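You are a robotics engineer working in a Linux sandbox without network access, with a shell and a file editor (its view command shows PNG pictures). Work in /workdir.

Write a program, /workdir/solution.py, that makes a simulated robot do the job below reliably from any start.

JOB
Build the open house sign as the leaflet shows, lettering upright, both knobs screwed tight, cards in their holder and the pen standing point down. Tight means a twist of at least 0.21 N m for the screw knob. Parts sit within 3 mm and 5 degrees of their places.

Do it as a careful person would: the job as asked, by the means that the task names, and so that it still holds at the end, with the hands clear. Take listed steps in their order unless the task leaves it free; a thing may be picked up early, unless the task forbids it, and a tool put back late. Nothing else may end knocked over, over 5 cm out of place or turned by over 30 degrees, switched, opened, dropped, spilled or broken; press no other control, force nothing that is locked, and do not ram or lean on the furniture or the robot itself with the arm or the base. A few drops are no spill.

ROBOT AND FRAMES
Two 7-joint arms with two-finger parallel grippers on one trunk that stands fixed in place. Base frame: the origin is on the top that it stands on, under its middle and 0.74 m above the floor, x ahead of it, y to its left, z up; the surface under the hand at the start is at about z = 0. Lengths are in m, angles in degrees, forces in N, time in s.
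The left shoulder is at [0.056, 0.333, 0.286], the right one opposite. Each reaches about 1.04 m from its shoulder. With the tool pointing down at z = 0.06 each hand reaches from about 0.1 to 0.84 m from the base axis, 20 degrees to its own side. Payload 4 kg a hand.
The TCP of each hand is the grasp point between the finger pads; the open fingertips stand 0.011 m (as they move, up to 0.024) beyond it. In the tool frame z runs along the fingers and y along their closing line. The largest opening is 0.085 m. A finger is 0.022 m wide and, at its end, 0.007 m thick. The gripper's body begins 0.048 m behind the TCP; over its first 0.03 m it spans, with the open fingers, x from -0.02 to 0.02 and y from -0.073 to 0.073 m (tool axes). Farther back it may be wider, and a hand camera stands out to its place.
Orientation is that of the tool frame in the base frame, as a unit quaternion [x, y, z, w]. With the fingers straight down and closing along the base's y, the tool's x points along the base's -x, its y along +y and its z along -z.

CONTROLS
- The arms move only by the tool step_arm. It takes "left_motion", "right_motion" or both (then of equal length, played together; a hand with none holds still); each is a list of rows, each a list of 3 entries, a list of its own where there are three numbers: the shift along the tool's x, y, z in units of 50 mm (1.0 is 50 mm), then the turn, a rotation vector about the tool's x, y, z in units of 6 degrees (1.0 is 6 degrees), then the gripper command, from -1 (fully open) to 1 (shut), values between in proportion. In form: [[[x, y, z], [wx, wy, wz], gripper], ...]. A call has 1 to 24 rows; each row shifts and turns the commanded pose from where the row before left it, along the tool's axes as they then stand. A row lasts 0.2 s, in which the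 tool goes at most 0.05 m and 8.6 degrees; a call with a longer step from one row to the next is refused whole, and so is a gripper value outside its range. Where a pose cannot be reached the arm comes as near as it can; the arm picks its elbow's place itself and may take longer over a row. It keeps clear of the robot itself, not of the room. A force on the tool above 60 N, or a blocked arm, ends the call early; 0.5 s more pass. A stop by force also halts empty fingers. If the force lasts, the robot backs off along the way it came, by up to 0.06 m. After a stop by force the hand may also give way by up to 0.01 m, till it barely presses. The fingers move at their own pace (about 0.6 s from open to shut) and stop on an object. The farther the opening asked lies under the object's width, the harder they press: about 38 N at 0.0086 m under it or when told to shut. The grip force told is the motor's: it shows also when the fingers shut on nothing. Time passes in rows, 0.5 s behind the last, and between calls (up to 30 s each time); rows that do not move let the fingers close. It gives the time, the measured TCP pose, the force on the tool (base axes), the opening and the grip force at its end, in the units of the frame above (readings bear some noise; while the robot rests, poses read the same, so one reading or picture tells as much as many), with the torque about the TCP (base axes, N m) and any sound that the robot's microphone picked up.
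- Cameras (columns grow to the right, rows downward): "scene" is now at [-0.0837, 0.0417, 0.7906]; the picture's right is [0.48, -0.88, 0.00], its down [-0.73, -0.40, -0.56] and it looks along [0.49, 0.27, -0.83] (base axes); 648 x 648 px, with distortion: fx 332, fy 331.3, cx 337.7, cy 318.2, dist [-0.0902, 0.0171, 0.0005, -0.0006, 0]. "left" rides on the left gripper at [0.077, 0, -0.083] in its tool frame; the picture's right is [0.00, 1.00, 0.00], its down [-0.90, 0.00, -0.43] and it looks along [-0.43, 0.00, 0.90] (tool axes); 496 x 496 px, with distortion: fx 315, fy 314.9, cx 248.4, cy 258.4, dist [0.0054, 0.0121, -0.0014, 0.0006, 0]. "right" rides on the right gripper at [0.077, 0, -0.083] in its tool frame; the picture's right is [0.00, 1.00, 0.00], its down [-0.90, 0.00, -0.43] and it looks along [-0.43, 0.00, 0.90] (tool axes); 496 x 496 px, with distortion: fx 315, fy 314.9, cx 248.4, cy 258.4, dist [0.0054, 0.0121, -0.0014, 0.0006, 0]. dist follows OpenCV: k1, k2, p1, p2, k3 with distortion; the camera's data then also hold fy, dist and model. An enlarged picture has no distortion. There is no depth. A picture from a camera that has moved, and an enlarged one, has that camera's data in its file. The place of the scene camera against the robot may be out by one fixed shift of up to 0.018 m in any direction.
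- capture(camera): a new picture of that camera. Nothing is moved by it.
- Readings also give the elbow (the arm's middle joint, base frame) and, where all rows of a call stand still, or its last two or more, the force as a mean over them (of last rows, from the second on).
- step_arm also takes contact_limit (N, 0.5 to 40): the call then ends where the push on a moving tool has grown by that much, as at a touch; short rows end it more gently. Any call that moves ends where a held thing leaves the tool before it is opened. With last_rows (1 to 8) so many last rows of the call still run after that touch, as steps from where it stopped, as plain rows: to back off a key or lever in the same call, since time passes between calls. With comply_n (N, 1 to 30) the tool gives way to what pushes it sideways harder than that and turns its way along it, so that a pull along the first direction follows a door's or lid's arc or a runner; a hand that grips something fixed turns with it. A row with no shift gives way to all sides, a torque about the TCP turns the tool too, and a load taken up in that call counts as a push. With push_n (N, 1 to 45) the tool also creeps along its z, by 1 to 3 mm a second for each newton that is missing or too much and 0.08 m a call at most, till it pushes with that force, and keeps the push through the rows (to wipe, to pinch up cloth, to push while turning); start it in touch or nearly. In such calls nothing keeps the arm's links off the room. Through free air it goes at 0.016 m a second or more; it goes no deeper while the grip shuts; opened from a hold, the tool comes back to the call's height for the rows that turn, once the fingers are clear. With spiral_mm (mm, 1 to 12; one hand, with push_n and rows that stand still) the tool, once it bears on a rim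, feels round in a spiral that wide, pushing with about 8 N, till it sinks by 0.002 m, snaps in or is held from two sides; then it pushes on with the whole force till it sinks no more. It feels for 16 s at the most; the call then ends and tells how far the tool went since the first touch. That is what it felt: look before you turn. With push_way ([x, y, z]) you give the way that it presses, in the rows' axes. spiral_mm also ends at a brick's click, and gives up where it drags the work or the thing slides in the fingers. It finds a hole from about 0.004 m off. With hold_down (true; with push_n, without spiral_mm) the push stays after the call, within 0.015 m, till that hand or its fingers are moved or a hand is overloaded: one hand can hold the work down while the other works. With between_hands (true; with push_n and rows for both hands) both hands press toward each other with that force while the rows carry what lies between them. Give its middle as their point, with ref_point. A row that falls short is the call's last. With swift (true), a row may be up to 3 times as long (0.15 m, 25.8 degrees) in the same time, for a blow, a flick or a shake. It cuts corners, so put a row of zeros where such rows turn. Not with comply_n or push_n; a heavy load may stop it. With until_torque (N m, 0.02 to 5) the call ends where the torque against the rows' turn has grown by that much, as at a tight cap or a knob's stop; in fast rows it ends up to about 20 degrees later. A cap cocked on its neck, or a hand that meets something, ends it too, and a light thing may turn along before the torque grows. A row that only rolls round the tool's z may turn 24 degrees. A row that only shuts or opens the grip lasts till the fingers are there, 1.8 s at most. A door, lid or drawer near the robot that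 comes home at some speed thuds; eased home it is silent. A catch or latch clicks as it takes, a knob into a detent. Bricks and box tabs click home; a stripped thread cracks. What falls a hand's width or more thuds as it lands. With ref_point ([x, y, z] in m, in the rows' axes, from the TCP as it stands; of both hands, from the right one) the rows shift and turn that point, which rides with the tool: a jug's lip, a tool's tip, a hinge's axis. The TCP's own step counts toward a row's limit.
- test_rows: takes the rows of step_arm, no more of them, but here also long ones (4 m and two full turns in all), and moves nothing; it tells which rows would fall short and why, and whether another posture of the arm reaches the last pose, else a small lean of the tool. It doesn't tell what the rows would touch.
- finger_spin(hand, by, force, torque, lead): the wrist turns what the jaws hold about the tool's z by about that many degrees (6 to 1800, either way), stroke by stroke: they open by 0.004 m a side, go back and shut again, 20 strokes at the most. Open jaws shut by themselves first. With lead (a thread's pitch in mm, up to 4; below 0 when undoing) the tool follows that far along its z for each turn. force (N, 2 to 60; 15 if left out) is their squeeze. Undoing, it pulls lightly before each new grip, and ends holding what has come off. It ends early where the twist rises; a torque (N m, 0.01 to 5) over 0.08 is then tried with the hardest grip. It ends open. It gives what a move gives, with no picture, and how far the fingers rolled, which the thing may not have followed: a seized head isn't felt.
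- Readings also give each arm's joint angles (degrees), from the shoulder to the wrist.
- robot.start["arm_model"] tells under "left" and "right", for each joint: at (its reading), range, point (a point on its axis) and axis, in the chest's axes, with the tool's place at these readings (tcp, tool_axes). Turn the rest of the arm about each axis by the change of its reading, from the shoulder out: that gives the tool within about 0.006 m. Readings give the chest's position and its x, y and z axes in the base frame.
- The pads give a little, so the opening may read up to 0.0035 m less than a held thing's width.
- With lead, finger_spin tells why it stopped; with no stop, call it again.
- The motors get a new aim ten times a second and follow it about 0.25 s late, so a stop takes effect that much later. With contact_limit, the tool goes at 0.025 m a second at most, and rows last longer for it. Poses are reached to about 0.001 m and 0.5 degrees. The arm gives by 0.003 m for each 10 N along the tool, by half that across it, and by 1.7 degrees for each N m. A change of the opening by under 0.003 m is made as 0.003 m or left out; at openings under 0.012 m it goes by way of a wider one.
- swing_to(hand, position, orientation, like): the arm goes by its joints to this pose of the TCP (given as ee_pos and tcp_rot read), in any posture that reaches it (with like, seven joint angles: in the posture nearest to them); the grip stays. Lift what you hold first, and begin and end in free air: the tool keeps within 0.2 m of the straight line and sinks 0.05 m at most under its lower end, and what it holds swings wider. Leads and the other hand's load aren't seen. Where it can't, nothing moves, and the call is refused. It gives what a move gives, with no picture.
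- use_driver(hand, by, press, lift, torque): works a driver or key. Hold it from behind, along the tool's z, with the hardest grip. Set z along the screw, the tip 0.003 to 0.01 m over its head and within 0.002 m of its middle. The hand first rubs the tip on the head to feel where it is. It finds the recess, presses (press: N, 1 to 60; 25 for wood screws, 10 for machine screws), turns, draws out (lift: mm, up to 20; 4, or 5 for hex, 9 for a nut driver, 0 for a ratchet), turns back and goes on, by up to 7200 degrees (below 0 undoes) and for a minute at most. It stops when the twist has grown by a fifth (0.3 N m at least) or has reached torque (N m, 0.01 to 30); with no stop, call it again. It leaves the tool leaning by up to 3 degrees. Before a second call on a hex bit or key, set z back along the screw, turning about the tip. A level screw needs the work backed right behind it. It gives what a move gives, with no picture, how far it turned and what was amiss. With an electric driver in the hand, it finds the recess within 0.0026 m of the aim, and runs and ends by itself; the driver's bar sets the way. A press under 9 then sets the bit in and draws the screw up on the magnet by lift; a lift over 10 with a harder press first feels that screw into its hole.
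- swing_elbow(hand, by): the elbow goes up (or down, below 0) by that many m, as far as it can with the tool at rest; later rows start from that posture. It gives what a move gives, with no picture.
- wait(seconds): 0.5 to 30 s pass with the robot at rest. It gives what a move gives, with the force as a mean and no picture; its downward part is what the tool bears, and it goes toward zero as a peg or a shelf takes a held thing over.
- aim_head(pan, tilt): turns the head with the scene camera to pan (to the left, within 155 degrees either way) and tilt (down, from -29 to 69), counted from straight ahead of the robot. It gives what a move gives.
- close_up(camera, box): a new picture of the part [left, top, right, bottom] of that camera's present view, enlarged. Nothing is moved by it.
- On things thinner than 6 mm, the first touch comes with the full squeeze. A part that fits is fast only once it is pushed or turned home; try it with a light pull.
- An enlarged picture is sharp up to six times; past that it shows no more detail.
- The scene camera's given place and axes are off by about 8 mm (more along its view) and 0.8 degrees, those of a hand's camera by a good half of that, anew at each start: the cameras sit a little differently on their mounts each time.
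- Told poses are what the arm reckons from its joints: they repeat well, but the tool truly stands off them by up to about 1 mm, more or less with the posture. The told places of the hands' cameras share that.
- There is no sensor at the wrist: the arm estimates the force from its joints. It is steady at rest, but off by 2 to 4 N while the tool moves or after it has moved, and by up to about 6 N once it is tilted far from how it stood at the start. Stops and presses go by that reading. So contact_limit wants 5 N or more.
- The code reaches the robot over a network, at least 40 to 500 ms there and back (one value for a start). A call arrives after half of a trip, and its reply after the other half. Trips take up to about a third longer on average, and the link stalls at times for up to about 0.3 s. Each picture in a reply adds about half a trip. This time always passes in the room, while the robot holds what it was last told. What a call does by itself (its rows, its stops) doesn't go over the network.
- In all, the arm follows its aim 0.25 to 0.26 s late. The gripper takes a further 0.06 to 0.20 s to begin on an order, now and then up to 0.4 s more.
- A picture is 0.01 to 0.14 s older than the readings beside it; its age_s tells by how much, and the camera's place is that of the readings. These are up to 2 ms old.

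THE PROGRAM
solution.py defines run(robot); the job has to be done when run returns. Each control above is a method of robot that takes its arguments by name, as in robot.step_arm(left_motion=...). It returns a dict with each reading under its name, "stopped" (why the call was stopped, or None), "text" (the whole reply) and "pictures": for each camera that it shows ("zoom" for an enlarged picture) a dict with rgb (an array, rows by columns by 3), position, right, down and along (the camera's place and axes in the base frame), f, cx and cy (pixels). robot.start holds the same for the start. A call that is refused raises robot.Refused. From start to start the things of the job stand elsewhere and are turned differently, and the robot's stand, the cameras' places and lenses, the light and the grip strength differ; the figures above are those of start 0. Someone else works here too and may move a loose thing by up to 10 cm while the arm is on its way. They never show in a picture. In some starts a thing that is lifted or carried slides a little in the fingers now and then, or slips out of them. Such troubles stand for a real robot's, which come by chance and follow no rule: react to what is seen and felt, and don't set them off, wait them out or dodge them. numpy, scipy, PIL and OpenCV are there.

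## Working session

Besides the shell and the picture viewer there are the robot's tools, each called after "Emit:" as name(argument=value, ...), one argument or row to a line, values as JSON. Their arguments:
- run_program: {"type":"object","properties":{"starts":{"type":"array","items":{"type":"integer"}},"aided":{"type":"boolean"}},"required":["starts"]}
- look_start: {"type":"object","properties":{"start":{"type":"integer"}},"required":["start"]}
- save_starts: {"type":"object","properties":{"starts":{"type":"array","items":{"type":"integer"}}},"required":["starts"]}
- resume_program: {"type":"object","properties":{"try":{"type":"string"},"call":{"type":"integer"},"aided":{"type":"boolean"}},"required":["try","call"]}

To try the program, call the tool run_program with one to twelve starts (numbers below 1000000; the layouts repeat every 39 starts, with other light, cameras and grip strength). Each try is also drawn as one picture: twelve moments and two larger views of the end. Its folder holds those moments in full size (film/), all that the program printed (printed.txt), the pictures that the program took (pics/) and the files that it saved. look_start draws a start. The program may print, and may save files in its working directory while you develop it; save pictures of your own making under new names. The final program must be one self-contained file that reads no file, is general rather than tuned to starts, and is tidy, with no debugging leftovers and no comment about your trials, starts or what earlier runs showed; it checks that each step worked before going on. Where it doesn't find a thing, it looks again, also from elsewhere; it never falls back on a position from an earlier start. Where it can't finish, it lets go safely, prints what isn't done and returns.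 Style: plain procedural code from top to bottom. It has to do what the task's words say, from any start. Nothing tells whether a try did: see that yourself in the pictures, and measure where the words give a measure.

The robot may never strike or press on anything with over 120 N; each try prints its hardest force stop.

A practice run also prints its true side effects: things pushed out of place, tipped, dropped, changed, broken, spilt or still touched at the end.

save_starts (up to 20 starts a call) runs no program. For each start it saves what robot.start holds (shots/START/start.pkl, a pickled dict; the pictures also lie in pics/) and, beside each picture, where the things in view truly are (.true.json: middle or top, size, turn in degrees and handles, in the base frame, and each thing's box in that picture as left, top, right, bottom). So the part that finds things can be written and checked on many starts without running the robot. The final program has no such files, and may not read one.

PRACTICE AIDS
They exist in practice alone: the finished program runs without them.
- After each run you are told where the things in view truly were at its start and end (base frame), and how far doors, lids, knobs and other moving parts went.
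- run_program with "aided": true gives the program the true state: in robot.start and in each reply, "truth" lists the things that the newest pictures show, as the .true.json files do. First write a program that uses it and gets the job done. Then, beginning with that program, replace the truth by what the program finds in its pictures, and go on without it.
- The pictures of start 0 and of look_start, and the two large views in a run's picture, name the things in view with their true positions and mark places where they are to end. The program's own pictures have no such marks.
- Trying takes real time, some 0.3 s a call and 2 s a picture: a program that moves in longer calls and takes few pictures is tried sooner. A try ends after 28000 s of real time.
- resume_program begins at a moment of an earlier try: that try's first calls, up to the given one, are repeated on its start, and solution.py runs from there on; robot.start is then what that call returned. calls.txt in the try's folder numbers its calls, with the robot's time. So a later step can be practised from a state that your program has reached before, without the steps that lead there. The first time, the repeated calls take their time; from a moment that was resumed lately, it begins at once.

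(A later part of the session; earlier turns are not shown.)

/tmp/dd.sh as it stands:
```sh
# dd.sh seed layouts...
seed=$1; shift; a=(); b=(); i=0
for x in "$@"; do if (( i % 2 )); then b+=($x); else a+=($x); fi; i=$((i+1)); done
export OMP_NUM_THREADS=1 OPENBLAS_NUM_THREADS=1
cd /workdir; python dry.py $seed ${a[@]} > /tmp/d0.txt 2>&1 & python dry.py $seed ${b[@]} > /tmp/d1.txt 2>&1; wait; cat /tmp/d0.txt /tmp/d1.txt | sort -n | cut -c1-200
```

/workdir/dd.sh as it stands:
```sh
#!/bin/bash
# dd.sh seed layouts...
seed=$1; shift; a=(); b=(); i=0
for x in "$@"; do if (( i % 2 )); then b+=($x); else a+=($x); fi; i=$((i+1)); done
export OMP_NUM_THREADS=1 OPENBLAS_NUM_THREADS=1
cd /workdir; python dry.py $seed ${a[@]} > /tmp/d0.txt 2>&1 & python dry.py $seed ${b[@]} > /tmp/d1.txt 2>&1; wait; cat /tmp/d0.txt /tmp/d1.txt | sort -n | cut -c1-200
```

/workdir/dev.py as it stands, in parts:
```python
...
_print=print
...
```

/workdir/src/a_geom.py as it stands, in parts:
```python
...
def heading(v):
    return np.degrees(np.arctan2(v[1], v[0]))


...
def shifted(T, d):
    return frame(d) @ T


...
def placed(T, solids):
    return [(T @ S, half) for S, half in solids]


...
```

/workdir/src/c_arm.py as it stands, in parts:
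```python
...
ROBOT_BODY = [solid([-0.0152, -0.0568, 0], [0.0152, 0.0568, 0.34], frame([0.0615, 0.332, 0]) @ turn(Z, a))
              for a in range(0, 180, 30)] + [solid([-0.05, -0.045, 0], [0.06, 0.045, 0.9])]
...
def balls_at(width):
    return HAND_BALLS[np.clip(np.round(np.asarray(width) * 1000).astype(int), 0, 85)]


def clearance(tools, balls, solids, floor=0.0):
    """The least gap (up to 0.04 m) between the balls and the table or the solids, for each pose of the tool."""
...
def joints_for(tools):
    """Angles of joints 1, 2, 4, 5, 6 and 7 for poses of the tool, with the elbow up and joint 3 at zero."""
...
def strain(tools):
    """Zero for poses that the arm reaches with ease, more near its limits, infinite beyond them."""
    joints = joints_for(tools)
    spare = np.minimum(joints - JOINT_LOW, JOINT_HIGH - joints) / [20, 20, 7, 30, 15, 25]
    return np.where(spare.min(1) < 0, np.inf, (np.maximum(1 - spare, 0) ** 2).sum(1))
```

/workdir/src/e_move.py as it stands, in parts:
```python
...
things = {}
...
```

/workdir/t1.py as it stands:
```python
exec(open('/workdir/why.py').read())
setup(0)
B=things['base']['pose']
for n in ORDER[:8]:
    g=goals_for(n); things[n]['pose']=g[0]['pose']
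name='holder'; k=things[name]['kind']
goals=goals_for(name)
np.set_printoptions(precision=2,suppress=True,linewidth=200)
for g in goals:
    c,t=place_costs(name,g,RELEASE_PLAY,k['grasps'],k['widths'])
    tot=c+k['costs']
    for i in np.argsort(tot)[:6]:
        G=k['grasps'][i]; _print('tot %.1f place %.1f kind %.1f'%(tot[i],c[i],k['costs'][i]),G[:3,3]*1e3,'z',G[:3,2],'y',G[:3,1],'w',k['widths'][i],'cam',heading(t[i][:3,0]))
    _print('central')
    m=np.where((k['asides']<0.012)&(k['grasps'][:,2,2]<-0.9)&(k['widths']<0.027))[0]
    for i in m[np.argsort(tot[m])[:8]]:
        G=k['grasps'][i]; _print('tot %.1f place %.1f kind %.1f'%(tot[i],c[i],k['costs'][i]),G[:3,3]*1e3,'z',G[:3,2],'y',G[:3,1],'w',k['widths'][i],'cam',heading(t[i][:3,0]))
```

```bash
cd /workdir && cat >> t1.py <<'E'
g=goals[1]
m=np.where((k['asides']<0.004)&(k['grasps'][:,2,2]<-0.99)&(k['widths']<0.027))[0]
for i in m:
  for tw in k['twins']:
    T=g['pose']@tw@k['grasps'][i]
    out=[]
    for sh,wd in [(g['way'][0],0),(g['way'][0],.009),(g['way'][1],.009),(g['way'][2],.009),(g['way'][2]+.05*Z,.009)]:
        t=shifted(T,sh)[None]
        cs={n:clearance(t,balls_at(.026+wd),placed(things[n]['pose'],things[n]['kind']['hull']))[0] for n in things if n!=name}
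        cs['robot']=clearance(t,balls_at(.026+wd),ROBOT_BODY)[0]
        n=min(cs,key=cs.get); out.append('%s %.1f'%(n,cs[n]*1e3))
    _print(k['grasps'][i][:3,3]*1e3,'cam %.0f'%heading(T[:3,0]),'strain',strain(T[None]),joints_for(T[None]).round(),out)
E
python t1.py | tail -30
```

```text
[ 0.  0. 22.] cam -91 strain [inf] [[ -44.   25.  155.  -91.   11. -134.]] ['base -1000.0', 'base -1000.0', 'base 4.0', 'base 11.0', 'robot 20.0']
[ 0.  0. 22.] cam 91 strain [inf] [[-17.  27. 166. 167.  23. 119.]] ['base -1000.0', 'base -1000.0', 'base 4.0', 'robot 0.0', 'robot 19.3']
[ 0.  0. 22.] cam 90 strain [inf] [[ -33.   24.  161. -159.   12.  102.]] ['base -1000.0', 'base -1000.0', 'base 5.2', 'base 12.2', 'rail 21.1']
[ 0.  0. 22.] cam -90 strain [inf] [[ -33.   24.  161. -159.   12.  -78.]] ['base -1000.0', 'base -1000.0', 'base 5.2', 'robot 9.1', 'robot 9.1']
[ 0.  0. 22.] cam -90 strain [inf] [[ -33.   24.  161. -159.   12.  -78.]] ['base -1000.0', 'base -1000.0', 'base 5.2', 'robot 9.1', 'robot 9.1']
[ 0.  0. 22.] cam 90 strain [inf] [[ -33.   24.  161. -159.   12.  102.]] ['base -1000.0', 'base -1000.0', 'base 5.2', 'base 12.2', 'rail 21.1']
[ 0.  0. 27.] cam 89 strain [inf] [[-44.  23. 155. -81.  11.  36.]] ['base -1000.0', 'base -1000.0', 'blue strip 8.0', 'base 16.0', 'rail 22.9']
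[ 0.  0. 27.] cam -89 strain [inf] [[-17.  24. 165. 166.  20. -59.]] ['base -1000.0', 'base -1000.0', 'blue strip 8.0', 'robot 0.7', 'robot 0.7']
[ 0.  0. 27.] cam -91 strain [inf] [[ -44.   23.  155.  -81.   11. -144.]] ['base -1000.0', 'base -1000.0', 'blue strip 8.0', 'base 16.0', 'robot 19.4']
[ 0.  0. 27.] cam 91 strain [inf] [[-17.  24. 165. 166.  20. 121.]] ['base -1000.0', 'base -1000.0', 'blue strip 8.0', 'robot 2.6', 'robot 20.2']
[ 0.  0. 27.] cam 90 strain [inf] [[ -33.   22.  160. -154.   10.   97.]] ['base -1000.0', 'base -1000.0', 'blue strip 8.1', 'base 17.2', 'rail 23.0']
[ 0.  0. 27.] cam -90 strain [inf] [[ -33.   22.  160. -154.   10.  -83.]] ['base -1000.0', 'base -1000.0', 'blue strip 8.1', 'robot 8.5', 'robot 8.5']
[ 0.  0. 27.] cam -90 strain [inf] [[ -33.   22.  160. -154.   10.  -83.]] ['base -1000.0', 'base -1000.0', 'blue strip 8.1', 'robot 8.5', 'robot 8.5']
[ 0.  0. 27.] cam 90 strain [inf] [[ -33.   22.  160. -154.   10.   97.]] ['base -1000.0', 'base -1000.0', 'blue strip 8.1', 'base 17.2', 'rail 23.0']
[ 0.  0. 32.] cam 89 strain [inf] [[-44.  21. 155. -72.  12.  26.]] ['base -1000.0', 'base -1000.0', 'blue strip 8.7', 'base 21.0', 'rail 24.4']
[ 0.  0. 32.] cam -89 strain [inf] [[-17.  22. 165. 163.  17. -57.]] ['base -1000.0', 'base -1000.0', 'blue strip 8.7', 'robot 0.0', 'robot 0.0']
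[ 0.  0. 32.] cam -91 strain [inf] [[ -44.   21.  155.  -72.   12. -154.]] ['base -1000.0', 'base -1000.0', 'blue strip 8.7', 'robot 18.8', 'robot 18.8']
[ 0.  0. 32.] cam 91 strain [inf] [[-17.  22. 165. 163.  17. 123.]] ['base -1000.0', 'base -1000.0', 'blue strip 8.7', 'robot 5.5', 'robot 19.6']
[ 0.  0. 32.] cam 90 strain [inf] [[ -33.   20.  160. -146.    8.   89.]] ['base -1000.0', 'base 0.1', 'blue strip 8.8', 'base 22.2', 'rail 24.6']
[ 0.  0. 32.] cam -90 strain [inf] [[ -33.   20.  160. -146.    8.  -91.]] ['base -1000.0', 'base 0.1', 'blue strip 8.8', 'robot 7.9', 'robot 7.9']
[ 0.  0. 32.] cam -90 strain [inf] [[ -33.   20.  160. -146.    8.  -91.]] ['base -1000.0', 'base 0.1', 'blue strip 8.8', 'robot 7.9', 'robot 7.9']
[ 0.  0. 32.] cam 90 strain [inf] [[ -33.   20.  160. -146.    8.   89.]] ['base -1000.0', 'base 0.1', 'blue strip 8.8', 'base 22.2', 'rail 24.6']
[ 0.  0. 37.] cam 89 strain [inf] [[-45.  20. 154. -63.  12.  18.]] ['base 3.7', 'base 3.8', 'blue strip 9.4', 'rail 25.5', 'rail 26.6']
[ 0.  0. 37.] cam -89 strain [inf] [[-17.  19. 164. 160.  14. -53.]] ['base 3.7', 'base 3.8', 'blue strip 9.4', 'robot -1000.0', 'robot -1000.0']
[ 0.  0. 37.] cam -91 strain [inf] [[ -45.   20.  154.  -63.   12. -162.]] ['base 3.7', 'base 3.8', 'blue strip 9.4', 'robot 18.2', 'robot 18.2']
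[ 0.  0. 37.] cam 91 strain [inf] [[-17.  19. 164. 160.  14. 127.]] ['base 3.7', 'base 3.8', 'blue strip 9.4', 'robot 8.6', 'robot 19.0']
[ 0.  0. 37.] cam 90 strain [inf] [[ -33.   18.  159. -134.    6.   77.]] ['base 4.9', 'base 5.1', 'blue strip 9.5', 'rail 25.3', 'rail 26.9']
[ 0.  0. 37.] cam -90 strain [inf] [[ -33.   18.  159. -134.    6. -103.]] ['base 4.9', 'base 5.1', 'blue strip 9.5', 'robot 7.3', 'robot 7.3']
[ 0.  0. 37.] cam -90 strain [inf] [[ -33.   18.  159. -134.    6. -103.]] ['base 4.9', 'base 5.1', 'blue strip 9.5', 'robot 7.3', 'robot 7.3']
[ 0.  0. 37.] cam 90 strain [inf] [[ -33.   18.  159. -134.    6.   77.]] ['base 4.9', 'base 5.1', 'blue strip 9.5', 'rail 25.3', 'rail 26.9']
```

```bash
cd /workdir && python sm.py 24 | cut -c1-220 | head -90; python dry.py 0 -v 0 | tail -22
```

```text
024_start72 ['605 1322.3 END cpu 111 pics 157'] picks 15 lowerings 17 OK worst 1.7mm 3deg

024_start59 ['298 473.3 END cpu 75 pics 81'] picks 7 lowerings 8 BAD red sign panel 250mm 3deg; blue sign strip 300mm 0deg; cap rail 190mm 0deg; screw knob 230mm 0deg worst 1.0mm 1deg
    288 455.5 TROUBLE in put : the red panel has slid too far in the fingers
    Traceback (most recent call last):
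    TypeError: can't multiply sequence by non-int of type 'numpy.bool'
024_start64 ['543 1231.9 END cpu 78 pics 132'] picks 15 lowerings 17 OK worst 1.4mm 4deg

024_start41 ['611 1319.9 END cpu 115 pics 160'] picks 15 lowerings 17 OK worst 1.4mm 3deg

024_start67 ['784 1802.1 END cpu 127 pics 185'] picks 21 lowerings 25 OK worst 2.0mm 3deg
    234 461.1 stop: step_arm stopped in row 3 (left hand): the held thing left the tool; the commanded pose is now the measured one F [0.5, 1.3, -1.7] w 0
    235 464.1 TROUBLE in move : the arm was stopped: stopped in row 3 (left hand): the held thing left the tool; the commanded pose is now the measured on
    268 522.3 stop: step_arm stopped in row 2 (left hand): the held thing left the tool; the commanded pose is now the measured one F [-0.6, 0.6, 0.8] w 0
    269 530.9 TROUBLE in lower_into : the green strip has slipped out of the fingers
    280 553.2 TROUBLE in plan_move : there is no way to grip the green strip
    413 775.2 stop: step_arm stopped in row 11 (left hand): the held thing left the tool; the commanded pose is now the measured one F [-0.8, 0.3, -1.0] w
    413 775.2 SOUND ['thud']
    ... 9 more
    519 981.2 stop: finger_spin the jaws are shut, and hold nothing F [-1.0, -0.1, -0.8] w 0.0
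024_start51 ['558 1214.7 END cpu 114 pics 132'] picks 14 lowerings 16 (no truth)
    162 281.8 stop: step_arm stopped in row 17 (left hand): the held thing left the tool; the commanded pose is now the measured one F [0.5, -0.6, 3.2] w 
    163 286.7 TROUBLE in move : the arm was stopped: stopped in row 17 (left hand): the held thing left the tool; the commanded pose is now the measured o
    512 1149.9 TROUBLE in move : the arm fell short of its aim
    531 1180.0 TROUBLE in move : the arm fell short of its aim
    533 1182.3 TROUBLE in move : the arm fell short of its aim
    535 1184.5 TROUBLE in move : the arm fell short of its aim
    537 1186.8 TROUBLE in move : the arm fell short of its aim
    ... 9 more
    553 1204.8 TROUBLE in move : the arm fell short of its aim
024_start54 ['242 382.0 END cpu 57 pics 63'] picks 6 lowerings 5 (no truth)
    220 350.4 stop: step_arm stopped in row 3 (left hand): the held thing left the tool; the commanded pose is now the measured one F [0.7, -1.0, -0.2] w 
    221 353.0 TROUBLE in move : the arm was stopped: stopped in row 3 (left hand): the held thing left the tool; the commanded pose is now the measured on
    231 362.8 TROUBLE in plan_move : there is no way to grip the green strip
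    240 372.6 TROUBLE in plan_move : there is no way to grip the green strip
    241 375.4 PRINT Stopped: there is no way to grip the green strip. Not in place: green strip, red panel, blue strip, rail, first knob, second knob, hol
024_start7 ['122 246.8 END cpu 34 pics 42'] picks 0 lowerings 0 (no truth)
    121 245.2 TROUBLE in locate : the green strip was not found
    121 245.2 PRINT Stopped: the green strip was not found. Not in place: first post, second post, green strip, red panel, blue strip, rail, first knob, s
024_start40 ['280 560.8 END cpu 105 pics 65'] picks 2 lowerings 2 (no truth)
    120 238.7 stop: step_arm stopped in row 3 (left hand): the arm was blocked (arm near the robot's body); the commanded pose is now the m F [-0.3, -0.3,
    121 241.5 TROUBLE in move : the arm was stopped: stopped in row 3 (left hand): the arm was blocked (arm near the robot's body); the commanded pose is 
    136 268.2 stop: step_arm stopped in row 4 (left hand): the arm was blocked (arm near the robot's body); the commanded pose is now the m F [-2.0, -2.2,
    137 270.7 TROUBLE in move : the arm was stopped: stopped in row 4 (left hand): the arm was blocked (arm near the robot's body); the commanded pose is 
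    152 299.9 TROUBLE in move : the arm fell short of its aim
    166 327.9 TROUBLE in move : the arm fell short of its aim
    180 355.6 TROUBLE in move : the arm fell short of its aim
    ... 8 more
    279 553.5 PRINT Stopped: the second knob is not in its place. Not in place: first post, second post, green strip, red panel, blue strip, rail, first k
024_start66 ['640 1394.8 END cpu 127 pics 151'] picks 17 lowerings 15 (no truth)
    111 211.1 stop: step_arm stopped in row 2 (left hand): the held thing left the tool; the commanded pose is now the measured one F [1.7, 0.2, -0.1] w 0
    112 213.2 TROUBLE in move : the arm was stopped: stopped in row 2 (left hand): the held thing left the tool; the commanded pose is now the measured on
    184 318.8 stop: step_arm stopped in row 4 (left hand): the held thing left the tool; the commanded pose is now the measured one F [2.7, -0.6, -0.9] w 
    184 318.8 SOUND ['thud']
    185 321.0 TROUBLE in move : the arm was stopped: stopped in row 4 (left hand): the held thing left the tool; the commanded pose is now the measured on
    222 380.5 TROUBLE in take : the fingers met something on the way to the second knob
    581 1250.9 TROUBLE in take : the holder is not rightly between the fingers
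    ... 3 more
    639 1386.3 PRINT Stopped: there is no way to grip the holder. Not in place: holder, cards, pen.
024_start0 ['707 1490.6 END cpu 193 pics 183'] picks 18 lowerings 20 OK worst 1.7mm 3deg
    550 1219.1 TROUBLE in put : the holder has slid too far in the fingers
    580 1283.6 TROUBLE in take : the holder is not rightly between the fingers
024_start55 ['629 1313.8 END cpu 116 pics 164'] picks 16 lowerings 18 OK worst 1.7mm 3deg

first knob cost 23.3 [0.291 0.24  0.038] lean 15 cam -97 [0.485 0.139 0.015] t90
first knob cost 6.1 [0.485 0.106 0.029] lean 52 cam 90 [0.485 0.12  0.   ] t0
second knob cost 22.1 [0.388 0.208 0.04 ] lean 8 cam 7 [ 0.371 -0.001  0.015] t90
second knob cost 6.3 [ 0.343 -0.017  0.029] lean 52 cam 30 [ 0.355 -0.01   0.   ] t0
first post cost 0.2 [0.405 0.6   0.156] lean 0 cam 90 [0.28  0.292 0.034] t0
second post cost 0.1 [0.405 0.69  0.156] lean 0 cam -0 [0.28  0.488 0.034] t0
green strip cost 7.9 [0.275 0.651 0.05 ] lean 9 cam -90 [0.28  0.39  0.034] t0
red panel cost 0.0 [0.34  0.645 0.091] lean 3 cam 90 [0.28  0.39  0.064] t0
blue strip cost 4.0 [0.21  0.645 0.049] lean 0 cam 90 [0.28 0.39 0.15] t0
rail cost 1.1 [0.38  0.372 0.041] lean 6 cam -90 [0.28  0.39  0.182] t0
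first knob cost 0.1 [0.485 0.12  0.035] lean 0 cam -90 [0.28  0.292 0.192] t0
second knob cost 0.1 [ 0.355 -0.01   0.035] lean 0 cam -105 [0.28  0.488 0.192] t0
holder cost 7.0 [0.136 0.123 0.043] lean 45 cam -19 [0.215 0.43  0.029] t8
cards cost 10.7 [0.368 0.073 0.064] lean 45 cam -50 [0.215 0.43  0.031] t5
pen cost 2.4 [0.375 0.145 0.128] lean 45 cam -90 [0.215 0.315 0.016] t0
0 OK picks 15 t 460 cpu 16 fk:23 sk:22  
```

```bash
cd /workdir && time ./dd.sh 0 $(seq 0 38)
```

```text
0 OK picks 15 t 460 cpu 15 fk:23 sk:22  
1 OK picks 15 t 448 cpu 19 fk:18 sk:37  
2 OK picks 14 t 421 cpu 17 car:24  
3 OK picks 16 t 453 cpu 29 fk:16 sk:14 car:14  
4 OK picks 15 t 440 cpu 23 fk:16 car:14  
5 OK picks 15 t 436 cpu 18 fk:16 sk:16  
6 OK picks 15 t 443 cpu 16 fk:18 sk:17  
7 OK picks 15 t 456 cpu 16 fk:14 sk:14  
8 OK picks 15 t 439 cpu 22 sk:16 car:14  
9 OK picks 15 t 453 cpu 16 fk:16 sk:21  
10 OK picks 15 t 451 cpu 16 fk:16 sk:26  
11 OK picks 14 t 416 cpu 12 sk:15  
12 OK picks 14 t 424 cpu 12 sk:22  
13 OK picks 13 t 400 cpu 8   
14 OK picks 14 t 423 cpu 11 fk:23  
15 OK picks 15 t 459 cpu 21 sk:21 car:21  
16 OK picks 16 t 458 cpu 21 fk:16 sk:21 hol:25  
17 OK picks 14 t 421 cpu 14 fk:17  
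18 OK picks 16 t 459 cpu 25 fk:16 sk:15 car:14  
19 OK picks 15 t 450 cpu 18 fk:17 sk:15  
20 OK picks 15 t 444 cpu 16 fk:24 sk:23  
21 OK picks 14 t 446 cpu 11 fk:26  
22 OK picks 14 t 416 cpu 11 sk:18  
23 OK picks 15 t 435 cpu 18 fk:16 sk:14  
24 OK picks 14 t 417 cpu 16 car:14  
25 OK picks 15 t 454 cpu 19 fk:22 sk:28  
26 OK picks 15 t 434 cpu 15 fk:18 sk:17  
27 OK picks 16 t 496 cpu 21 fk:18 sk:27 hol:21  
28 OK picks 15 t 474 cpu 22 fk:14 sk:22  
29 OK picks 14 t 419 cpu 13 sk:16  
30 OK picks 14 t 415 cpu 16 car:14  
31 OK picks 15 t 434 cpu 16 fk:16 sk:23  
32 OK picks 14 t 422 cpu 12 sk:15  
33 OK picks 14 t 428 cpu 15 car:29  
34 OK picks 15 t 438 cpu 20 sk:15 car:14  
35 OK picks 13 t 403 cpu 6   
36 OK picks 14 t 424 cpu 11 fk:14 sk:20  
37 OK picks 15 t 449 cpu 16 fk:17 sk:25  
38 OK picks 15 t 439 cpu 15 fk:15 sk:14  
real	5m33.315s
user	10m32.669s
sys	0m2.847s
```

```bash
cd /workdir && cat src/g_find.py
```

```text
# ---------------------------------------------------------------- finding things

def over(name, spots):
    """How far spots (x, y) lie within the rim of a flat thing; below zero outside it."""
    S, half = placed(things[name]['pose'], things[name]['kind']['hull'])[0]
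    return (half[:2] - np.abs((spots - S[:2, 3]) @ S[:2, :2])).min(-1)


def floor_at(spots):
    """The height of the table, the mat or the base at spots (x, y)."""
    z = np.zeros(len(spots))
    for name, top in (('mat', MAT_TOP), ('base', MAT_TOP + 0.026)):
        if things[name]['pose'] is not None:
            z[over(name, spots) > 0] = top
    return z


def resting(kind, rest, spots, yaws):
    """Poses of a part that rests so with its middle over the spots, turned by the yaws."""
    poses = np.tile(np.eye(4), (len(spots), 1, 1))
    poses[:, :3, :3] = turns(Z, yaws) @ rest[:3, :3]
    poses[:, :2, 3] = spots - (poses[:, :3, :3] @ kind['middle'])[:, :2]
    poses[:, 2, 3] = floor_at(spots) + rest[2, 3] - (kind['edges'][:, :3] @ rest[2, :3]).min()
    return poses


def outline_scores(kind, poses, maps, depth):
    """For each pose, how well and how evenly the part's colour lies inside its outline and not outside."""
    S, half = kind['outline']
    contrasts, shown, lengths = [], [], []
    for view, colour, free in maps:
        M = (into_camera(view) @ poses @ S).astype(np.float32)
        sight = unit(-np.einsum('nji,nj->ni', M[:, :3, :3], M[:, :3, 3]))
        for axis, extent, direction in zip(np.eye(3), half, M.T[:3, :3].transpose(0, 2, 1)):
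            across = np.cross(sight, axis)
            along = np.linspace(-0.7, 0.7, 2 + int(4 * extent / half.max()), dtype=np.float32) * np.float32(extent)
            for side in (-1, 1):
                rims = np.sign(side * across) * half + np.multiply.outer([-depth, depth], side * unit(across))
                rims = np.einsum('nij,snj->sni', M[:, :3, :3], rims.astype(np.float32)) + M[:, :3, 3]
                uv = project(view, rims[:, None] + along[:, None, None] * direction)
                counts = pick(free, uv).prod(0)
                within, without = pick(colour, uv)
                contrasts.append((counts * (within - without)).sum(0) / np.maximum(counts.sum(0), 1))
                shown.append(counts.mean(0))
                lengths.append(np.sqrt(norm(across) * extent))
    contrasts, shown, lengths = np.reshape([contrasts, shown, lengths], (3, len(maps), 6, -1))
    weights = shown * lengths / lengths.sum(1, keepdims=True)
    total = weights.sum((0, 1)) + 0.15
    mean = (weights * contrasts).sum((0, 1)) / total
    uneven = (weights * np.maximum(mean - contrasts, 0)).sum((0, 1)) / total
    return (mean - 0.5 * uneven) * np.minimum(weights.sum(1).max(0) / 0.7, 1)


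def by_silhouette(kind, near, maps):
    """The poses with their middle near a point in which a rounded part best covers the patch of its colour."""
    middles = near + grid(*[[-0.004, 0, 0.004]] * 3)
    attitudes = [(0, 0), (180, 0), *grid([25, 60, 90, 125, 154], steps(0, 330, 30)), *grid([100], steps(15, 345, 30))]
    poses = np.array([[frame(middle) @ turn(Z, yaw) @ turn(X, tilt) @ frame(-kind['middle']) for middle in middles]
                      for tilt, yaw in attitudes])
    scores = np.zeros(poses.shape[:2])
    for view, colour, free in maps:
        M = into_camera(view) @ poses
        lumps = [project(view, lump @ M[..., :3, :3].swapaxes(2, 3) + M[..., None, :3, 3]) for lump in kind['lumps']]
        corner = np.concatenate(lumps, 2).min((0, 1, 2))
        scale = 64 / (np.concatenate(lumps, 2) - corner).max()
        gain = cv2.warpAffine((colour - 0.4) * free, np.c_[np.eye(2), -corner] * scale, (64, 64))
        for k in np.ndindex(scores.shape):
            mask = np.zeros((64, 64), np.float32)
            for uv in lumps:
                fill_hull(mask, (uv[k] - corner) * scale, 1)
            scores[k] += np.vdot(mask, gain)
    return [poses[k, np.argmax(scores[k])] for k in [*np.argsort(-scores.max(1))[:4], 0]]


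def tumble(kind, pose, maps):
    """Lets a pose wander in all ways, by ever smaller steps, to where its outline fits best."""
    S, half = kind['outline']
    levers = np.sqrt(half @ half - half ** 2)
    chance = np.random.default_rng(0)
    for spread in (0.012, 0.009, 0.006, 0.004, 0.003, 0.002):
        moves = np.tile(np.eye(4), (1200, 1, 1))
        moves[1:, :3, 3] = chance.normal(0, spread, (1199, 3)) * chance.random((1199, 1))
        moves[1:, :3, :3] = Rotation.from_rotvec(chance.normal(0, spread / levers, (1199, 3)) * 0.7).as_matrix()
        poses = pose @ S @ moves @ inv(S)
        scores = outline_scores(kind, poses, maps, np.clip(spread, 0.002, 0.004))
        pose = poses[np.argmax(scores)]
    return pose


def colour_maps(name, views, shunned=()):
    """For each view: the view, where it shows a thing's colour, and where nothing else lays claim to it."""
    colour, floors = things[name]['kind']['colour'], ('mat', 'base') if things[name]['moved'] else ('mat',)
    claimed = [(S, half + 0.002) for S, half in [*hulls(name, *floors), *shunned]]
    speck = np.ones((3, 3) if colour == 'white' else (1, 1), np.uint8)
    return [(view, cv2.GaussianBlur(cv2.morphologyEx(likeness(view, colour), cv2.MORPH_OPEN, speck), (0, 0), 0.7),
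             unclaimed(view, claimed)) for view in views]


def colour_layer(maps, spots, height):
    """How much of the colour shows at a height over the floor at spots (x, y), in the views that see there."""
    points = np.c_[spots, floor_at(spots) + height]
    colours, counts = 0, 0.3
    for view, colour, free in maps:
        uv = project(view, apply(into_camera(view), points))
        colours, counts = colours + pick(colour * free, uv), counts + pick(free, uv)
    return np.float32(colours / counts)


def search(name, maps, near, radius):
    """The likeliest poses of a thing that rests within a radius of a spot, with their scores; the best first."""
    kind = things[name]['kind']
    S, half = kind['outline']
    step = np.clip(np.median(half) / 3, 0.003, 0.015)
    yaw_step = min(np.degrees(1.5 * step / half.max()), 15)
    ticks, around = (step * np.arange(-int(r / step) - 3, int(r / step) + 4) for r in (radius, norm(half)))
    spots, cells = near[:2] + grid(ticks, ticks), grid(around, around, [0])
    allowed = name == 'mat' or (norm(spots) > 0.075) & (over('mat', spots) > -ROOM_ROUND_MAT)
    found = []
    for rest in kind['lies']:
        box = resting(kind, rest, np.full((1, 2), 9.0), np.zeros(1))[0] @ S
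        tall = np.abs(box[2, :3]) @ half
        rises = tall * np.array([-0.7, 0, 0.7] if tall > 0.016 else [0])
        layers = [colour_layer(maps, spots, box[2, 3] + rise).reshape(len(ticks), -1) for rise in rises]
        trials = []
        for yaw in np.arange(0, 360 if rest[2, 2] < 0.99 else 1 if kind['twins'] is ALL_ROUND else 180, yaw_step):
            hint = 0
            for rise, layer in zip(rises, layers):
                outside = (np.abs((cells + rise * Z) @ (turn(Z, yaw) @ box)[:3, :3]) - half).max(1) / step
                inside, ring = outside < 0.5, (outside > 0.5) & (outside < 2.5)
                kernel = np.float32(inside / inside.sum() - 0.4 * ring / ring.sum()).reshape(len(around), -1)
                hint = hint + cv2.filter2D(layer, -1, kernel).ravel() * allowed / len(rises)
            trials.append(np.c_[spots, np.full(len(spots), yaw), hint][hint > 0.1])
        trials = np.vstack(trials)
        trials = trials[np.argsort(-trials[:, 3])[:20000], :3]
        if not len(trials):
            continue
        merits = outline_scores(kind, resting(kind, rest, trials[:, :2], trials[:, 2]), maps, step)
        while merits.max() > 0.03 and sum(each[2] is rest for each in found) < 4:
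            top = trials[np.argmax(merits)]
            merits[norm(trials[:, :2] - top[:2]) < max(half.max() / 2, 0.02)] = 0
            for wide in (1.5, 0.5):
                close = top + grid(*[np.linspace(-wide, wide, 7)] * 3) * [step, step, yaw_step]
                poses = resting(kind, rest, close[:, :2], close[:, 2])
                scores = outline_scores(kind, poses, maps, 0.75 * step)
                top = close[np.argmax(scores)]
            found.append((scores.max(), poses[np.argmax(scores)], rest))
    return sorted((each[:2] for each in found), key=lambda each: -each[0])


def paint_match(name, pose, views, colour, points):
    """How much of a colour shows at points of a thing."""
    values = [[0.0]]
    for view in views:
        M = into_camera(view) @ pose
        uv = project(view, apply(M, points))
        seen = ((pick(view['open'], uv) > 0) & ~hidden(inv(M)[:3, 3], points, [things[name]['kind']['outline']], -0.0004)
                & ~hidden(np.zeros(3), apply(M, points), screens(view, name), -0.0004))
        values.append(pick(likeness(view, colour), uv[seen]))
    return np.concatenate(values).mean()


def right_way_up(name, pose, views):
    """Of the four ways in which a panel fills its outline, the one that fits its lettering and its last pose best."""
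    kind = things[name]['kind']
    poses = [pose @ about(kind['middle'], turn(X, tip) @ facing) for tip in (0, 180) for facing in HALF_TURNS]
    return max(poses, key=lambda each: paint_match(name, each, views, kind['colour'], kind['bare'])
               + 0.04 * np.vdot(each[:3, :3], things[name]['pose'][:3, :3]))


def fit_thing(name, guess, views, sigma, reach, axes=None, hosts=()):
    """Lays a thing on its edges from a guess that is good to sigma (shifts and turns along the axes).

    Hosts may each shift a little, and so may the head's view against the hand's. Gives the pose, the share of edges
    found, the match of the colours, a score from both, the hosts' shifts, and the share of their edges that is amiss."""
    kind = things[name]['kind']
    pivot = frame(apply(guess, kind['middle']), None if axes is None else axes[:3, :3])
    rest = inv(pivot) @ guess

    def placing(view, k):
        M, head = into_camera(view), view['camera'] == 'scene'
        if k < 0:
            return lambda x: M @ shifted(pivot, head * x[6:9]) @ nudge(x) @ rest
        return lambda x: M @ shifted(things[hosts[k]]['pose'], head * x[6:9] + x[9:].reshape(-1, 3)[k])

    models = {name: kind, **{host: dict(things[host]['kind'], edges=things[host]['kind']['mouth']) for host in hosts}}
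    jobs = [(view, models[each], placing(view, k), screens(view, each))
            for k, each in enumerate(models, -1) for view in views]
    slack = 0.0007 * any(view['camera'] == 'left' for view in views)
    x, tally = fit(jobs, [*sigma, slack, slack, slack, *[0.0015, 0.0015, 0.0007] * len(hosts)], reach)
    points, found = tally.reshape(-1, len(views), 2).sum(1).T
    pose = pivot @ nudge(x) @ rest
    paint = [paint_match(name, pose, views, *each) for each in kind['paint']]
    return dict(pose=pose, points=points[0], share=found[0] / (points[0] + 3) / kind['sharpness'], paint=paint[0],
                score=found[0] / (points[0] + 20) + 0.3 * sum(paint) + kind['bias'] * (pose[2, 2] > 0.8),
                shifts=x[9:].reshape(-1, 3), amiss=np.sum(points[1:] - found[1:]) / (np.sum(points[1:]) + 20))


def best_fit(name, guesses, views, sigma, reach, axes=None):
    return max((fit_thing(name, guess, views, sigma, reach, axes) for guess in guesses), key=lambda each: each['score'])


def levelled(kind, pose):
    """The pose in which the part rests on what is under it, if that is near the given one; else None."""
    for rest in kind['lies'] + kind['rests']:
        for turned in (rest, rest @ turn(Z, 180), rest @ turn(Z, 90), rest @ turn(Z, -90)):
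            up = pose[:3, :3] @ turned[2, :3]
            if kind['twins'] is ALL_ROUND and rest[2, 2] < 0.99:
                up = Z - pose[2, 2] * pose[:3, 2]
            if angle(up, Z) < 15:
                middle = apply(pose, kind['middle'])
                level = about(middle, turn(unit(np.cross(up, Z)), angle(up, Z))) @ pose
                gap = apply(level, kind['edges'][:, :3])[:, 2].min() - floor_at(middle[None, :2])[0] - rest[2, 3]
                if abs(gap) < 0.006:
                    return shifted(level, -gap * Z)
    return None


def propped(name, level):
    """How a level part would lie on what is under it; None if that changes nothing or is too steep."""
    S, half = things[name]['kind']['outline']
    box = level @ S
    upward = np.abs(box[2, :3]) > 0.9
    arms = grid(*([0] if up else steps(0.001 - h, h - 0.001, 0.003) for up, h in zip(upward, half))) @ box[:2, :3].T
    under = heights(box[:2, 3] + arms, racks() + cores(name))
    lowest = box[2, 3] - half @ upward
    if np.ptp(under) == 0 and under[0] < lowest + 0.001:
        return None
    z, *slope = linprog(X, -np.c_[np.ones(len(arms)), arms], -under, bounds=(None, None)).x
    normal = np.r_[np.negative(slope), 1]
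    tip = turn(unit(np.cross(Z, normal)), angle(Z, normal))
    return shifted(about([*box[:2, 3], lowest], tip) @ level, (z - lowest) * Z) if norm(slope) < 1.5 else None


def lookalikes(kind, pose):
    return [pose @ about(kind['middle'], T) for T in kind['lookalikes']]


def candidates(name, views):
    """Poses that a thing may have near where it is thought to be."""
    thing, kind, maps = things[name], things[name]['kind'], colour_maps(name, views)
    found = search(name, maps, apply(thing['pose'], kind['middle']), 0.05)
    poses = [pose for score, pose in found[:3] if score > 0.6 * found[0][0]]
    if thing['moved'] or not kind['rack']:
        poses = [tumble(kind, pose, maps) for pose in poses[:2]] + poses
    if poses and kind['lumps']:
        poses = by_silhouette(kind, apply(poses[0], kind['middle']), maps)
    return [each for pose in [thing['pose'], *poses] for each in lookalikes(kind, pose)]


def seats_near(name, poses):
    """The poses of the goals that lie near one of the given poses, each turned as that is."""
    kind, seats = things[name]['kind'], []
    for goal in things[name]['goals']:
        pose = min(poses, key=lambda pose: norm((pose - goal['pose'])[:3, 3]))
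        if goal['hosts'] and not goal['cost'] and norm((pose - goal['pose'])[:3, 3]) < 0.02:
            seats.append(min((goal['pose'] @ twin for twin in kind['twins']), key=lambda seat: np.abs(seat - pose).sum()))
    return seats


def judge(name, guesses, views):
    """The best fit from the guesses. A part is taken to lie at rest or in a seat unless it clearly looks otherwise."""
    thing, kind, fits = things[name], things[name]['kind'], []
    loose = thing['moved'] or not kind['rack']
    if loose:
        loosely = [0.004, 0.004, 0.002, 3, 3, 6]
        pose = best_fit(name, guesses, views, loosely, 0.005)['pose']
        fits.append((-0.1, best_fit(name, [pose @ frame(slide) for slide in kind['slides']], views, loosely, 0.004)))
        guesses = [fits[-1][1]['pose'], *guesses]
    levels = [pose for pose in (levelled(kind, guess) for guess in guesses) if pose is not None]
    if levels:
        flatly = [0.004, 0.004, 0, 0, 0, 6]
        pose = best_fit(name, levels, views, flatly, 0.005)['pose']
        levels = [pose @ frame(slide) for slide in kind['slides'] if abs(pose[2, :3] @ slide) < 0.0005]
        fits.append((0, best_fit(name, levels, views, flatly, 0.003)))
        props = [pose for pose in (propped(name, level) for level in levels) if pose is not None]
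        if props and loose and not kind['lumps']:
            fits.append((-0.04, best_fit(name, props, views, [0.003, 0.003, 0.001, 1.5, 1.5, 4], 0.004)))
    for seat in seats_near(name, [thing['pose']] + [found['pose'] for _, found in fits]):
        fits.append((0.06, fit_thing(name, seat, views, [0.001, 0.001, 0, 0.7, 0.7, 1.5], 0.003)))
    favour, found = max(fits, key=lambda each: each[0] + each[1]['score'])
    pose = right_way_up(name, found['pose'], views) if len(kind['bare']) else found['pose']
    return dict(found, pose=pose, score=found['score'] + favour)


def spot(name, views, near, radius, shunned=()):
    """Finds a thing roughly in pictures from afar. Tells whether it was found."""
    kind = things[name]['kind']
    things[name].update(pose=None, sure=False)
    found = search(name, colour_maps(name, views, shunned), near, radius)
    fits = [(merit, fit_thing(name, guess, views, [0.005, 0.005, 0, 0, 0, 3], 0.006))
            for merit, pose in found[:6] if merit > max(0.5 * found[0][0], 0.12)
            for guess in (lookalikes(kind, pose) if name == 'base' else [pose])]
    if fits:
        things[name]['pose'] = max(fits, key=lambda each: 1.5 * each[0] + each[1]['score'])[1]['pose']
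    return bool(fits)


def calibrate(camera, views, names, sigma, reach, loose):
    """Finds the error of a camera's told pose from standing things, whose own places may be off by loose.

    Gives the share of their edges that this camera shows."""
    def moved(name, x):
        dx, dy, yaw = x[6:].reshape(-1, 3)[names.index(name)]
        return things[name]['pose'] @ nudge([dx, dy, 0, 0, 0, yaw])

    def placing(view, name):
        M, own = into_camera(view), view['camera'] == camera
        return lambda x: inv(nudge(own * x)) @ M @ moved(name, x)

    jobs = [(view, things[name]['kind'], placing(view, name), screens(view, name)) for view in views for name in names]
    x, tally = fit(jobs, [sigma] * 3 + [sigma * 100] * 3 + [loose, loose, loose * 200] * len(names), reach)
    lenses[camera]['error'] = lenses[camera]['error'] @ nudge(x)
    for name in names:
        things[name]['pose'] = moved(name, x)
    points, found = tally[[job[0]['camera'] == camera for job in jobs]].sum(0)
    return found / (points + 3)


def calibrate_from_afar(view):
    """Calibrates a camera that may be far off, from a picture of the base. Tells whether that worked."""
    camera, trials = view['camera'], []
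    for shift in grid(*[steps(-0.04, 0.04, 0.01)] * 2, [0]):
        lenses[camera]['error'] = frame(shift)
        trials.append((calibrate(camera, [view], ['base'], 0.01, 0.009, 0), lenses[camera]['error']))
    share, lenses[camera]['error'] = max(trials, key=lambda trial: trial[0])
    return share > 0.5


def mat_tint(views):
    points = apply(things['mat']['pose'], grid(steps(-0.13, 0.13, 0.01), steps(-0.35, 0.35, 0.01), [MAT_TOP]))
    tints = []
    for view in views:
        uv = project(view, apply(into_camera(view), points))
        tints.append(pick(view['tint'], uv[pick(view['open'], uv) > 0]))
    return np.median(np.vstack(tints), 0)


def find_clutter(views):
    """Boxes round whatever is neither bare mat, bare table nor a known thing: low on the mat, high beside it."""
    cell, centre = 0.002, things['mat']['pose'][:2, 3]
    xs, ys = steps(-0.3, 0.3, cell) + centre[0], steps(-0.66, 0.66, cell) + centre[1]
    spots = grid(xs, ys)
    within = over('mat', spots)
    foreign, seen = np.abs(within) > 0.006, np.zeros(len(spots), bool)
    claimed = [(S, half + 0.004) for S, half in racks() + hulls('mat')]
    for view in views:
        uv = project(view, apply(into_camera(view), np.c_[spots, (within > 0) * MAT_TOP]))
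        tint = pick(view['tint'], uv) - lenses['left']['tint']
        warm = tint[:, 0] - tint[:, 1]
        free = pick(unclaimed(view, claimed), uv) > 0
        foreign &= ~free | np.where(within > 0, warm > 0.18, warm < 0.15)
        seen |= free
    mask = (foreign & seen).reshape(len(xs), len(ys)).astype(np.uint8)
    count, labels = cv2.connectedComponents(cv2.morphologyEx(mask, cv2.MORPH_CLOSE, np.ones((3, 3), np.uint8)))
    solids = []
    for label in range(1, count):
        cells = labels.ravel() == label
        on_mat = within[cells].mean() > 0
        middle, size, yaw = cv2.minAreaRect(spots[cells].astype(np.float32))
        if cells.sum() >= (3 if on_mat else 100):
            top = 0.021 if on_mat else 0.15 if cells.sum() * cell ** 2 > 0.4 * size[0] * size[1] else 0.01
            half = np.array(size) / 2 + 0.002
            solids.append(solid([*-half, 0], [*half, top], frame([*middle, 0]) @ turn(Z, yaw)))
    return solids
```

```bash
cd /workdir && cat ev.py && cat off.py && cat bs.sh && cat lg
```

```text
# replay of recorded vision events: python ev.py RUN [name filter] [first id]
__name__='x'; exec(open('/workdir/bs.py').read())
openrun(sys.argv[1]); old=int(RUN.split('/')[-1][:3])<24
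FILT=sys.argv[2] if len(sys.argv)>2 else ''
groups={}
for r in REC:
    if r['what']=='fit' and r['views'][0]>sorted(VIEWS)[7 if old else 9] and len(r['views'])<4: groups.setdefault(tuple(r['views']),[]).append(r)
LENS={}
if old:
    fn='/tmp/lens_%s.pkl'%RUN.split('/')[-1]
    if not glob.glob(fn):
        argv=sys.argv; sys.argv=argv[:2]; src=open('bs2.py').read(); exec(src[:src.index('for n in LOOSE')].split('\n',1)[1]); sys.argv=argv
        pickle.dump({k:dict(v,doubt=0.002) for k,v in lenses.items()},open(fn,'wb'))
    LENS=pickle.load(open(fn,'rb'))
settle=lambda:None; check_load=lambda:None
_fit=fit_thing; LAST=[]
def fit_thing(*a,**k): r=_fit(*a,**k); LAST.append(r); return r
for ids,rs in groups.items():
    r=rs[0]; name=r['name']
    if FILT not in name or (len(sys.argv)>3 and ids[0]!=int(sys.argv[3])): continue
    restore(r); lenses.update(LENS); views=[view_at(i) for i in ids]
    for t in things.values(): t.setdefault('goals',[]); t.setdefault('done',False)
    thing=things[name]; truth=r['truth']
    for k in range(REC.index(r) if 0 else 0): pass
    if thing['pose'] is None: continue
    if old:
        for n,t in things.items():   # true places for the others
            if t['pose'] is not None and 'post' in n and n!=name and t['moved'] and over('base',t['pose'][None,:2,3])[0]>0:
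                s=np.sign((t['pose'][:3,3]-things['base']['pose'][:3,3])@things['base']['pose'][:3,1])
                t['pose']=things['base']['pose']@frame([POST_X,s*POST_Y,0])@turn(Z,90+90*s)
        if name in ORDER and thing['moved']: thing['goals']=goals_for(name)
    both_views=lambda *a:views[-2:]; look=lambda *a:views[0]
    e0=err(name,thing['pose'],truth); LAST.clear(); t0=time.process_time(); extra=''
    if r['axes'] is not None:
        what='load'; hosts=[h for h in r['hosts'] if h!='rail']
        try: c=measure_load(hosts); extra='corr %s amiss %.2f'%((offset(inv(thing['pose'])@c@thing['pose'])*[1e3,1e3,1e3,1,1,1]).round(1)[[0,1,2,5]],LAST[0]['amiss']) if hosts else ''
        except Trouble as e: extra='TROUBLE %s %.2f'%(e,LAST[0]['amiss'])
        ok=True
    elif len(ids)==1: what='conf'; ok=confirm(name)
    else: what='insp' if thing['sure'] else 'INSP'; ok=inspect(name,views[:-2])
    f=[x for x in LAST if np.allclose(x['pose'],thing['pose'])]; f=f[-1] if f else max(LAST,key=lambda x:x['score'])
    e=err(name,f['pose'],truth)
    if e is None: continue
    dy=wrap(heading(f['pose'][:3,1] if abs(f['pose'][2,2])>.8 else f['pose'][:3,2])-e[2]['yaw'])
    dy=0 if name in('pen',) or 'knob' in name and f['pose'][2,2]>.8 else wrap(dy-90*('knob' in name)) if 'knob' in name or 'post' in name else wrap(2*dy)/2
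    bad=norm(e[0])>2.2 or (abs(e[1])>3.5 and 'knob' not in name) or abs(e[1])>10
    print('%s %s %3d %-11s %s sh %.2f p %.2f n%4d e0 %5.1f err %s tilt %5.1f yaw %6.1f %s %s %.1fs'%(RUN.split('/')[-1][:3]+'_'+RUN.split('start')[-1],what,ids[0],name,'ok ' if ok else 'NO ',f['share'],f['paint'],f['points'],norm(e0[0]),e[0].round(1),e[1],dy,extra,'BAD' if bad else '',time.process_time()-t0),flush=True)
    if len(sys.argv)>3:
        thing['pose']=f['pose']; names=[name]+[h for h in r['hosts']]
        tile([overlay(v,[(things[n]['kind'],into_camera(v)@things[n]['pose'],screens(v,n)) for n in names],1,5) for v in views],len(views),'a.png',640); print(e[2])
        for x in sorted(LAST,key=lambda x:-x['score'])[:8]: print('   ',brief(name,x['pose']),'sh %.2f p %.2f sc %.2f'%(x['share'],x['paint'],x['score']))
# offline helpers: exec(open('off.py').read())
import glob
for f in sorted(glob.glob('/workdir/src/[a-z]_*.py')): exec(compile(open(f).read(),f,'exec'))
import pickle,json,sys,time
from PIL import Image
np.set_printoptions(precision=3,suppress=True,linewidth=200)
hand.update(load=None)
def loadpic(path):
    p=json.load(open(path[:-4]+'.json')); p['rgb']=np.array(Image.open(path).convert('RGB')); return p
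def rgb_of(view): return (view['image']*5)**2-10
def overlay(view,items,scale=1,step=4):
    rgb=rgb_of(view)
    im=np.clip(rgb*(220/np.percentile(rgb,99))*(0.6+0.4*view['open'][...,None]),0,255).astype(np.uint8)
    im=cv2.resize(im,None,fx=scale,fy=scale,interpolation=cv2.INTER_CUBIC)
    for model,M,screens in items:
        pts,_=edge_points(view,model,M,screens,step)
        for u,v in (project(view,apply(M,pts))+0.5)*scale-0.5: cv2.circle(im,(int(u*16),int(v*16)),10,(0,255,255),-1,cv2.LINE_AA,4)
    return im
def show_all(view,scale=1,step=4):
    return overlay(view,[(t['kind'],into_camera(view)@t['pose'],screens(view,n)) for n,t in things.items() if t['pose'] is not None],scale,step)
def tile(ims,cols,out,size=None):
    if size: ims=[cv2.resize(m,(size,size),interpolation=cv2.INTER_AREA) for m in ims]
    h,w=ims[0].shape[:2]; W=np.zeros((h*((len(ims)+cols-1)//cols),w*cols,3),np.uint8)
    for i,m in enumerate(ims): W[h*(i//cols):h*(i//cols+1),w*(i%cols):w*(i%cols+1)]=m
    Image.fromarray(W).save(out)
def brief(name,pose):
    k=things[name]['kind']; m=apply(pose,k['middle'])
    return '(%.4f %.4f %.4f yaw %.1f tilt %.1f)'%(*m,heading(pose[:3,1]),angle(pose[:3,2],Z))
KIT=None
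def openrun(d):
    global RUN,REC,PICS,KIT,VIEWS
    RUN=(glob.glob('/workdir/runs/'+d) or sorted(glob.glob('/workdir/runs/'+d+'*')))[0]; REC,VIEWS=pickle.load(open(RUN+'/rec.pkl','rb'))
    ids=[int(l.split()[0]) for l in open(RUN+'/calls.txt') if 'close_up' in l]
    files=sorted(glob.glob(RUN+'/pics/*_zoom.png'),key=lambda f:int(f.split('/')[-1].split('_')[0]))
    PICS=dict(zip(ids[::-1],files[::-1]))
    KIT=KIT or make_kit()
def restore(r):
    hand['aim']=np.eye(4)
    things.clear(); things.update({n:dict(t,kind=KIT[n]) for n,t in r['things'].items()})
    clutter[:]=r['clutter']; lenses.update({k:dict(v) for k,v in r['lenses'].items()}); hand.update(r['hand']); hand['readings']={'left_grip_width':r['width']}
def view_at(i):
    cam,blind,lens=VIEWS[i]; keep=lenses.get(cam); lenses[cam]=lens
    v=make_view(loadpic(PICS[i]),cam,blind); v['id']=i; lenses[cam]=keep or lens; return v
def fits(i): return [r for r in REC if r['what']=='fit' and i in r['views']]
def shot(i,k=-1,others=False):
    r=fits(i)[k]; restore(r); v=view_at(i); things[r['name']]['pose']=r['result']['pose']
    names=[n for n in things if things[n]['pose'] is not None] if others else [r['name'],*r['hosts']]
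    im=overlay(v,[(things[n]['kind'],into_camera(v)@things[n]['pose'],screens(v,n)) for n in names],1,6)
    cv2.putText(im,'%d %.2f'%(i,r['result']['share']),(5,30),0,1,(255,255,0),2); return im
#!/bin/sh
# runs a benchmark script on two cores: bs.sh script.py runs...
s=$1; shift
[ $# = 0 ] && set -- $(ls runs | grep -E '^02[13]_')
printf '%s\n' "$@" | OMP_NUM_THREADS=1 OPENBLAS_NUM_THREADS=1 xargs -P2 -n1 python $s
#!/bin/bash
# lg RUN [from_call] [to_call]; of a run of fits on one picture only the last is shown
d=$(ls -d /workdir/runs/$1 /workdir/runs/$1* 2>/dev/null | head -1); [ -d /workdir/runs/$1 ] && d=/workdir/runs/$1
awk -v a=${2:-24} -v b=${3:-99999} '($1+0>=a && $1+0<=b) || $1+0==0' $d/log.txt | grep -v " swing " | awk '{ if ($3=="fit") { if (h!="" && $1!=k) print h; h=$0; k=$1 } else { if (h!="") print h; h=""; print } } END { if (h!="") print h }' | sed -e 's/; the commanded pose is now.* F / F /' -e 's/  */ /g' | cut -c1-170
```

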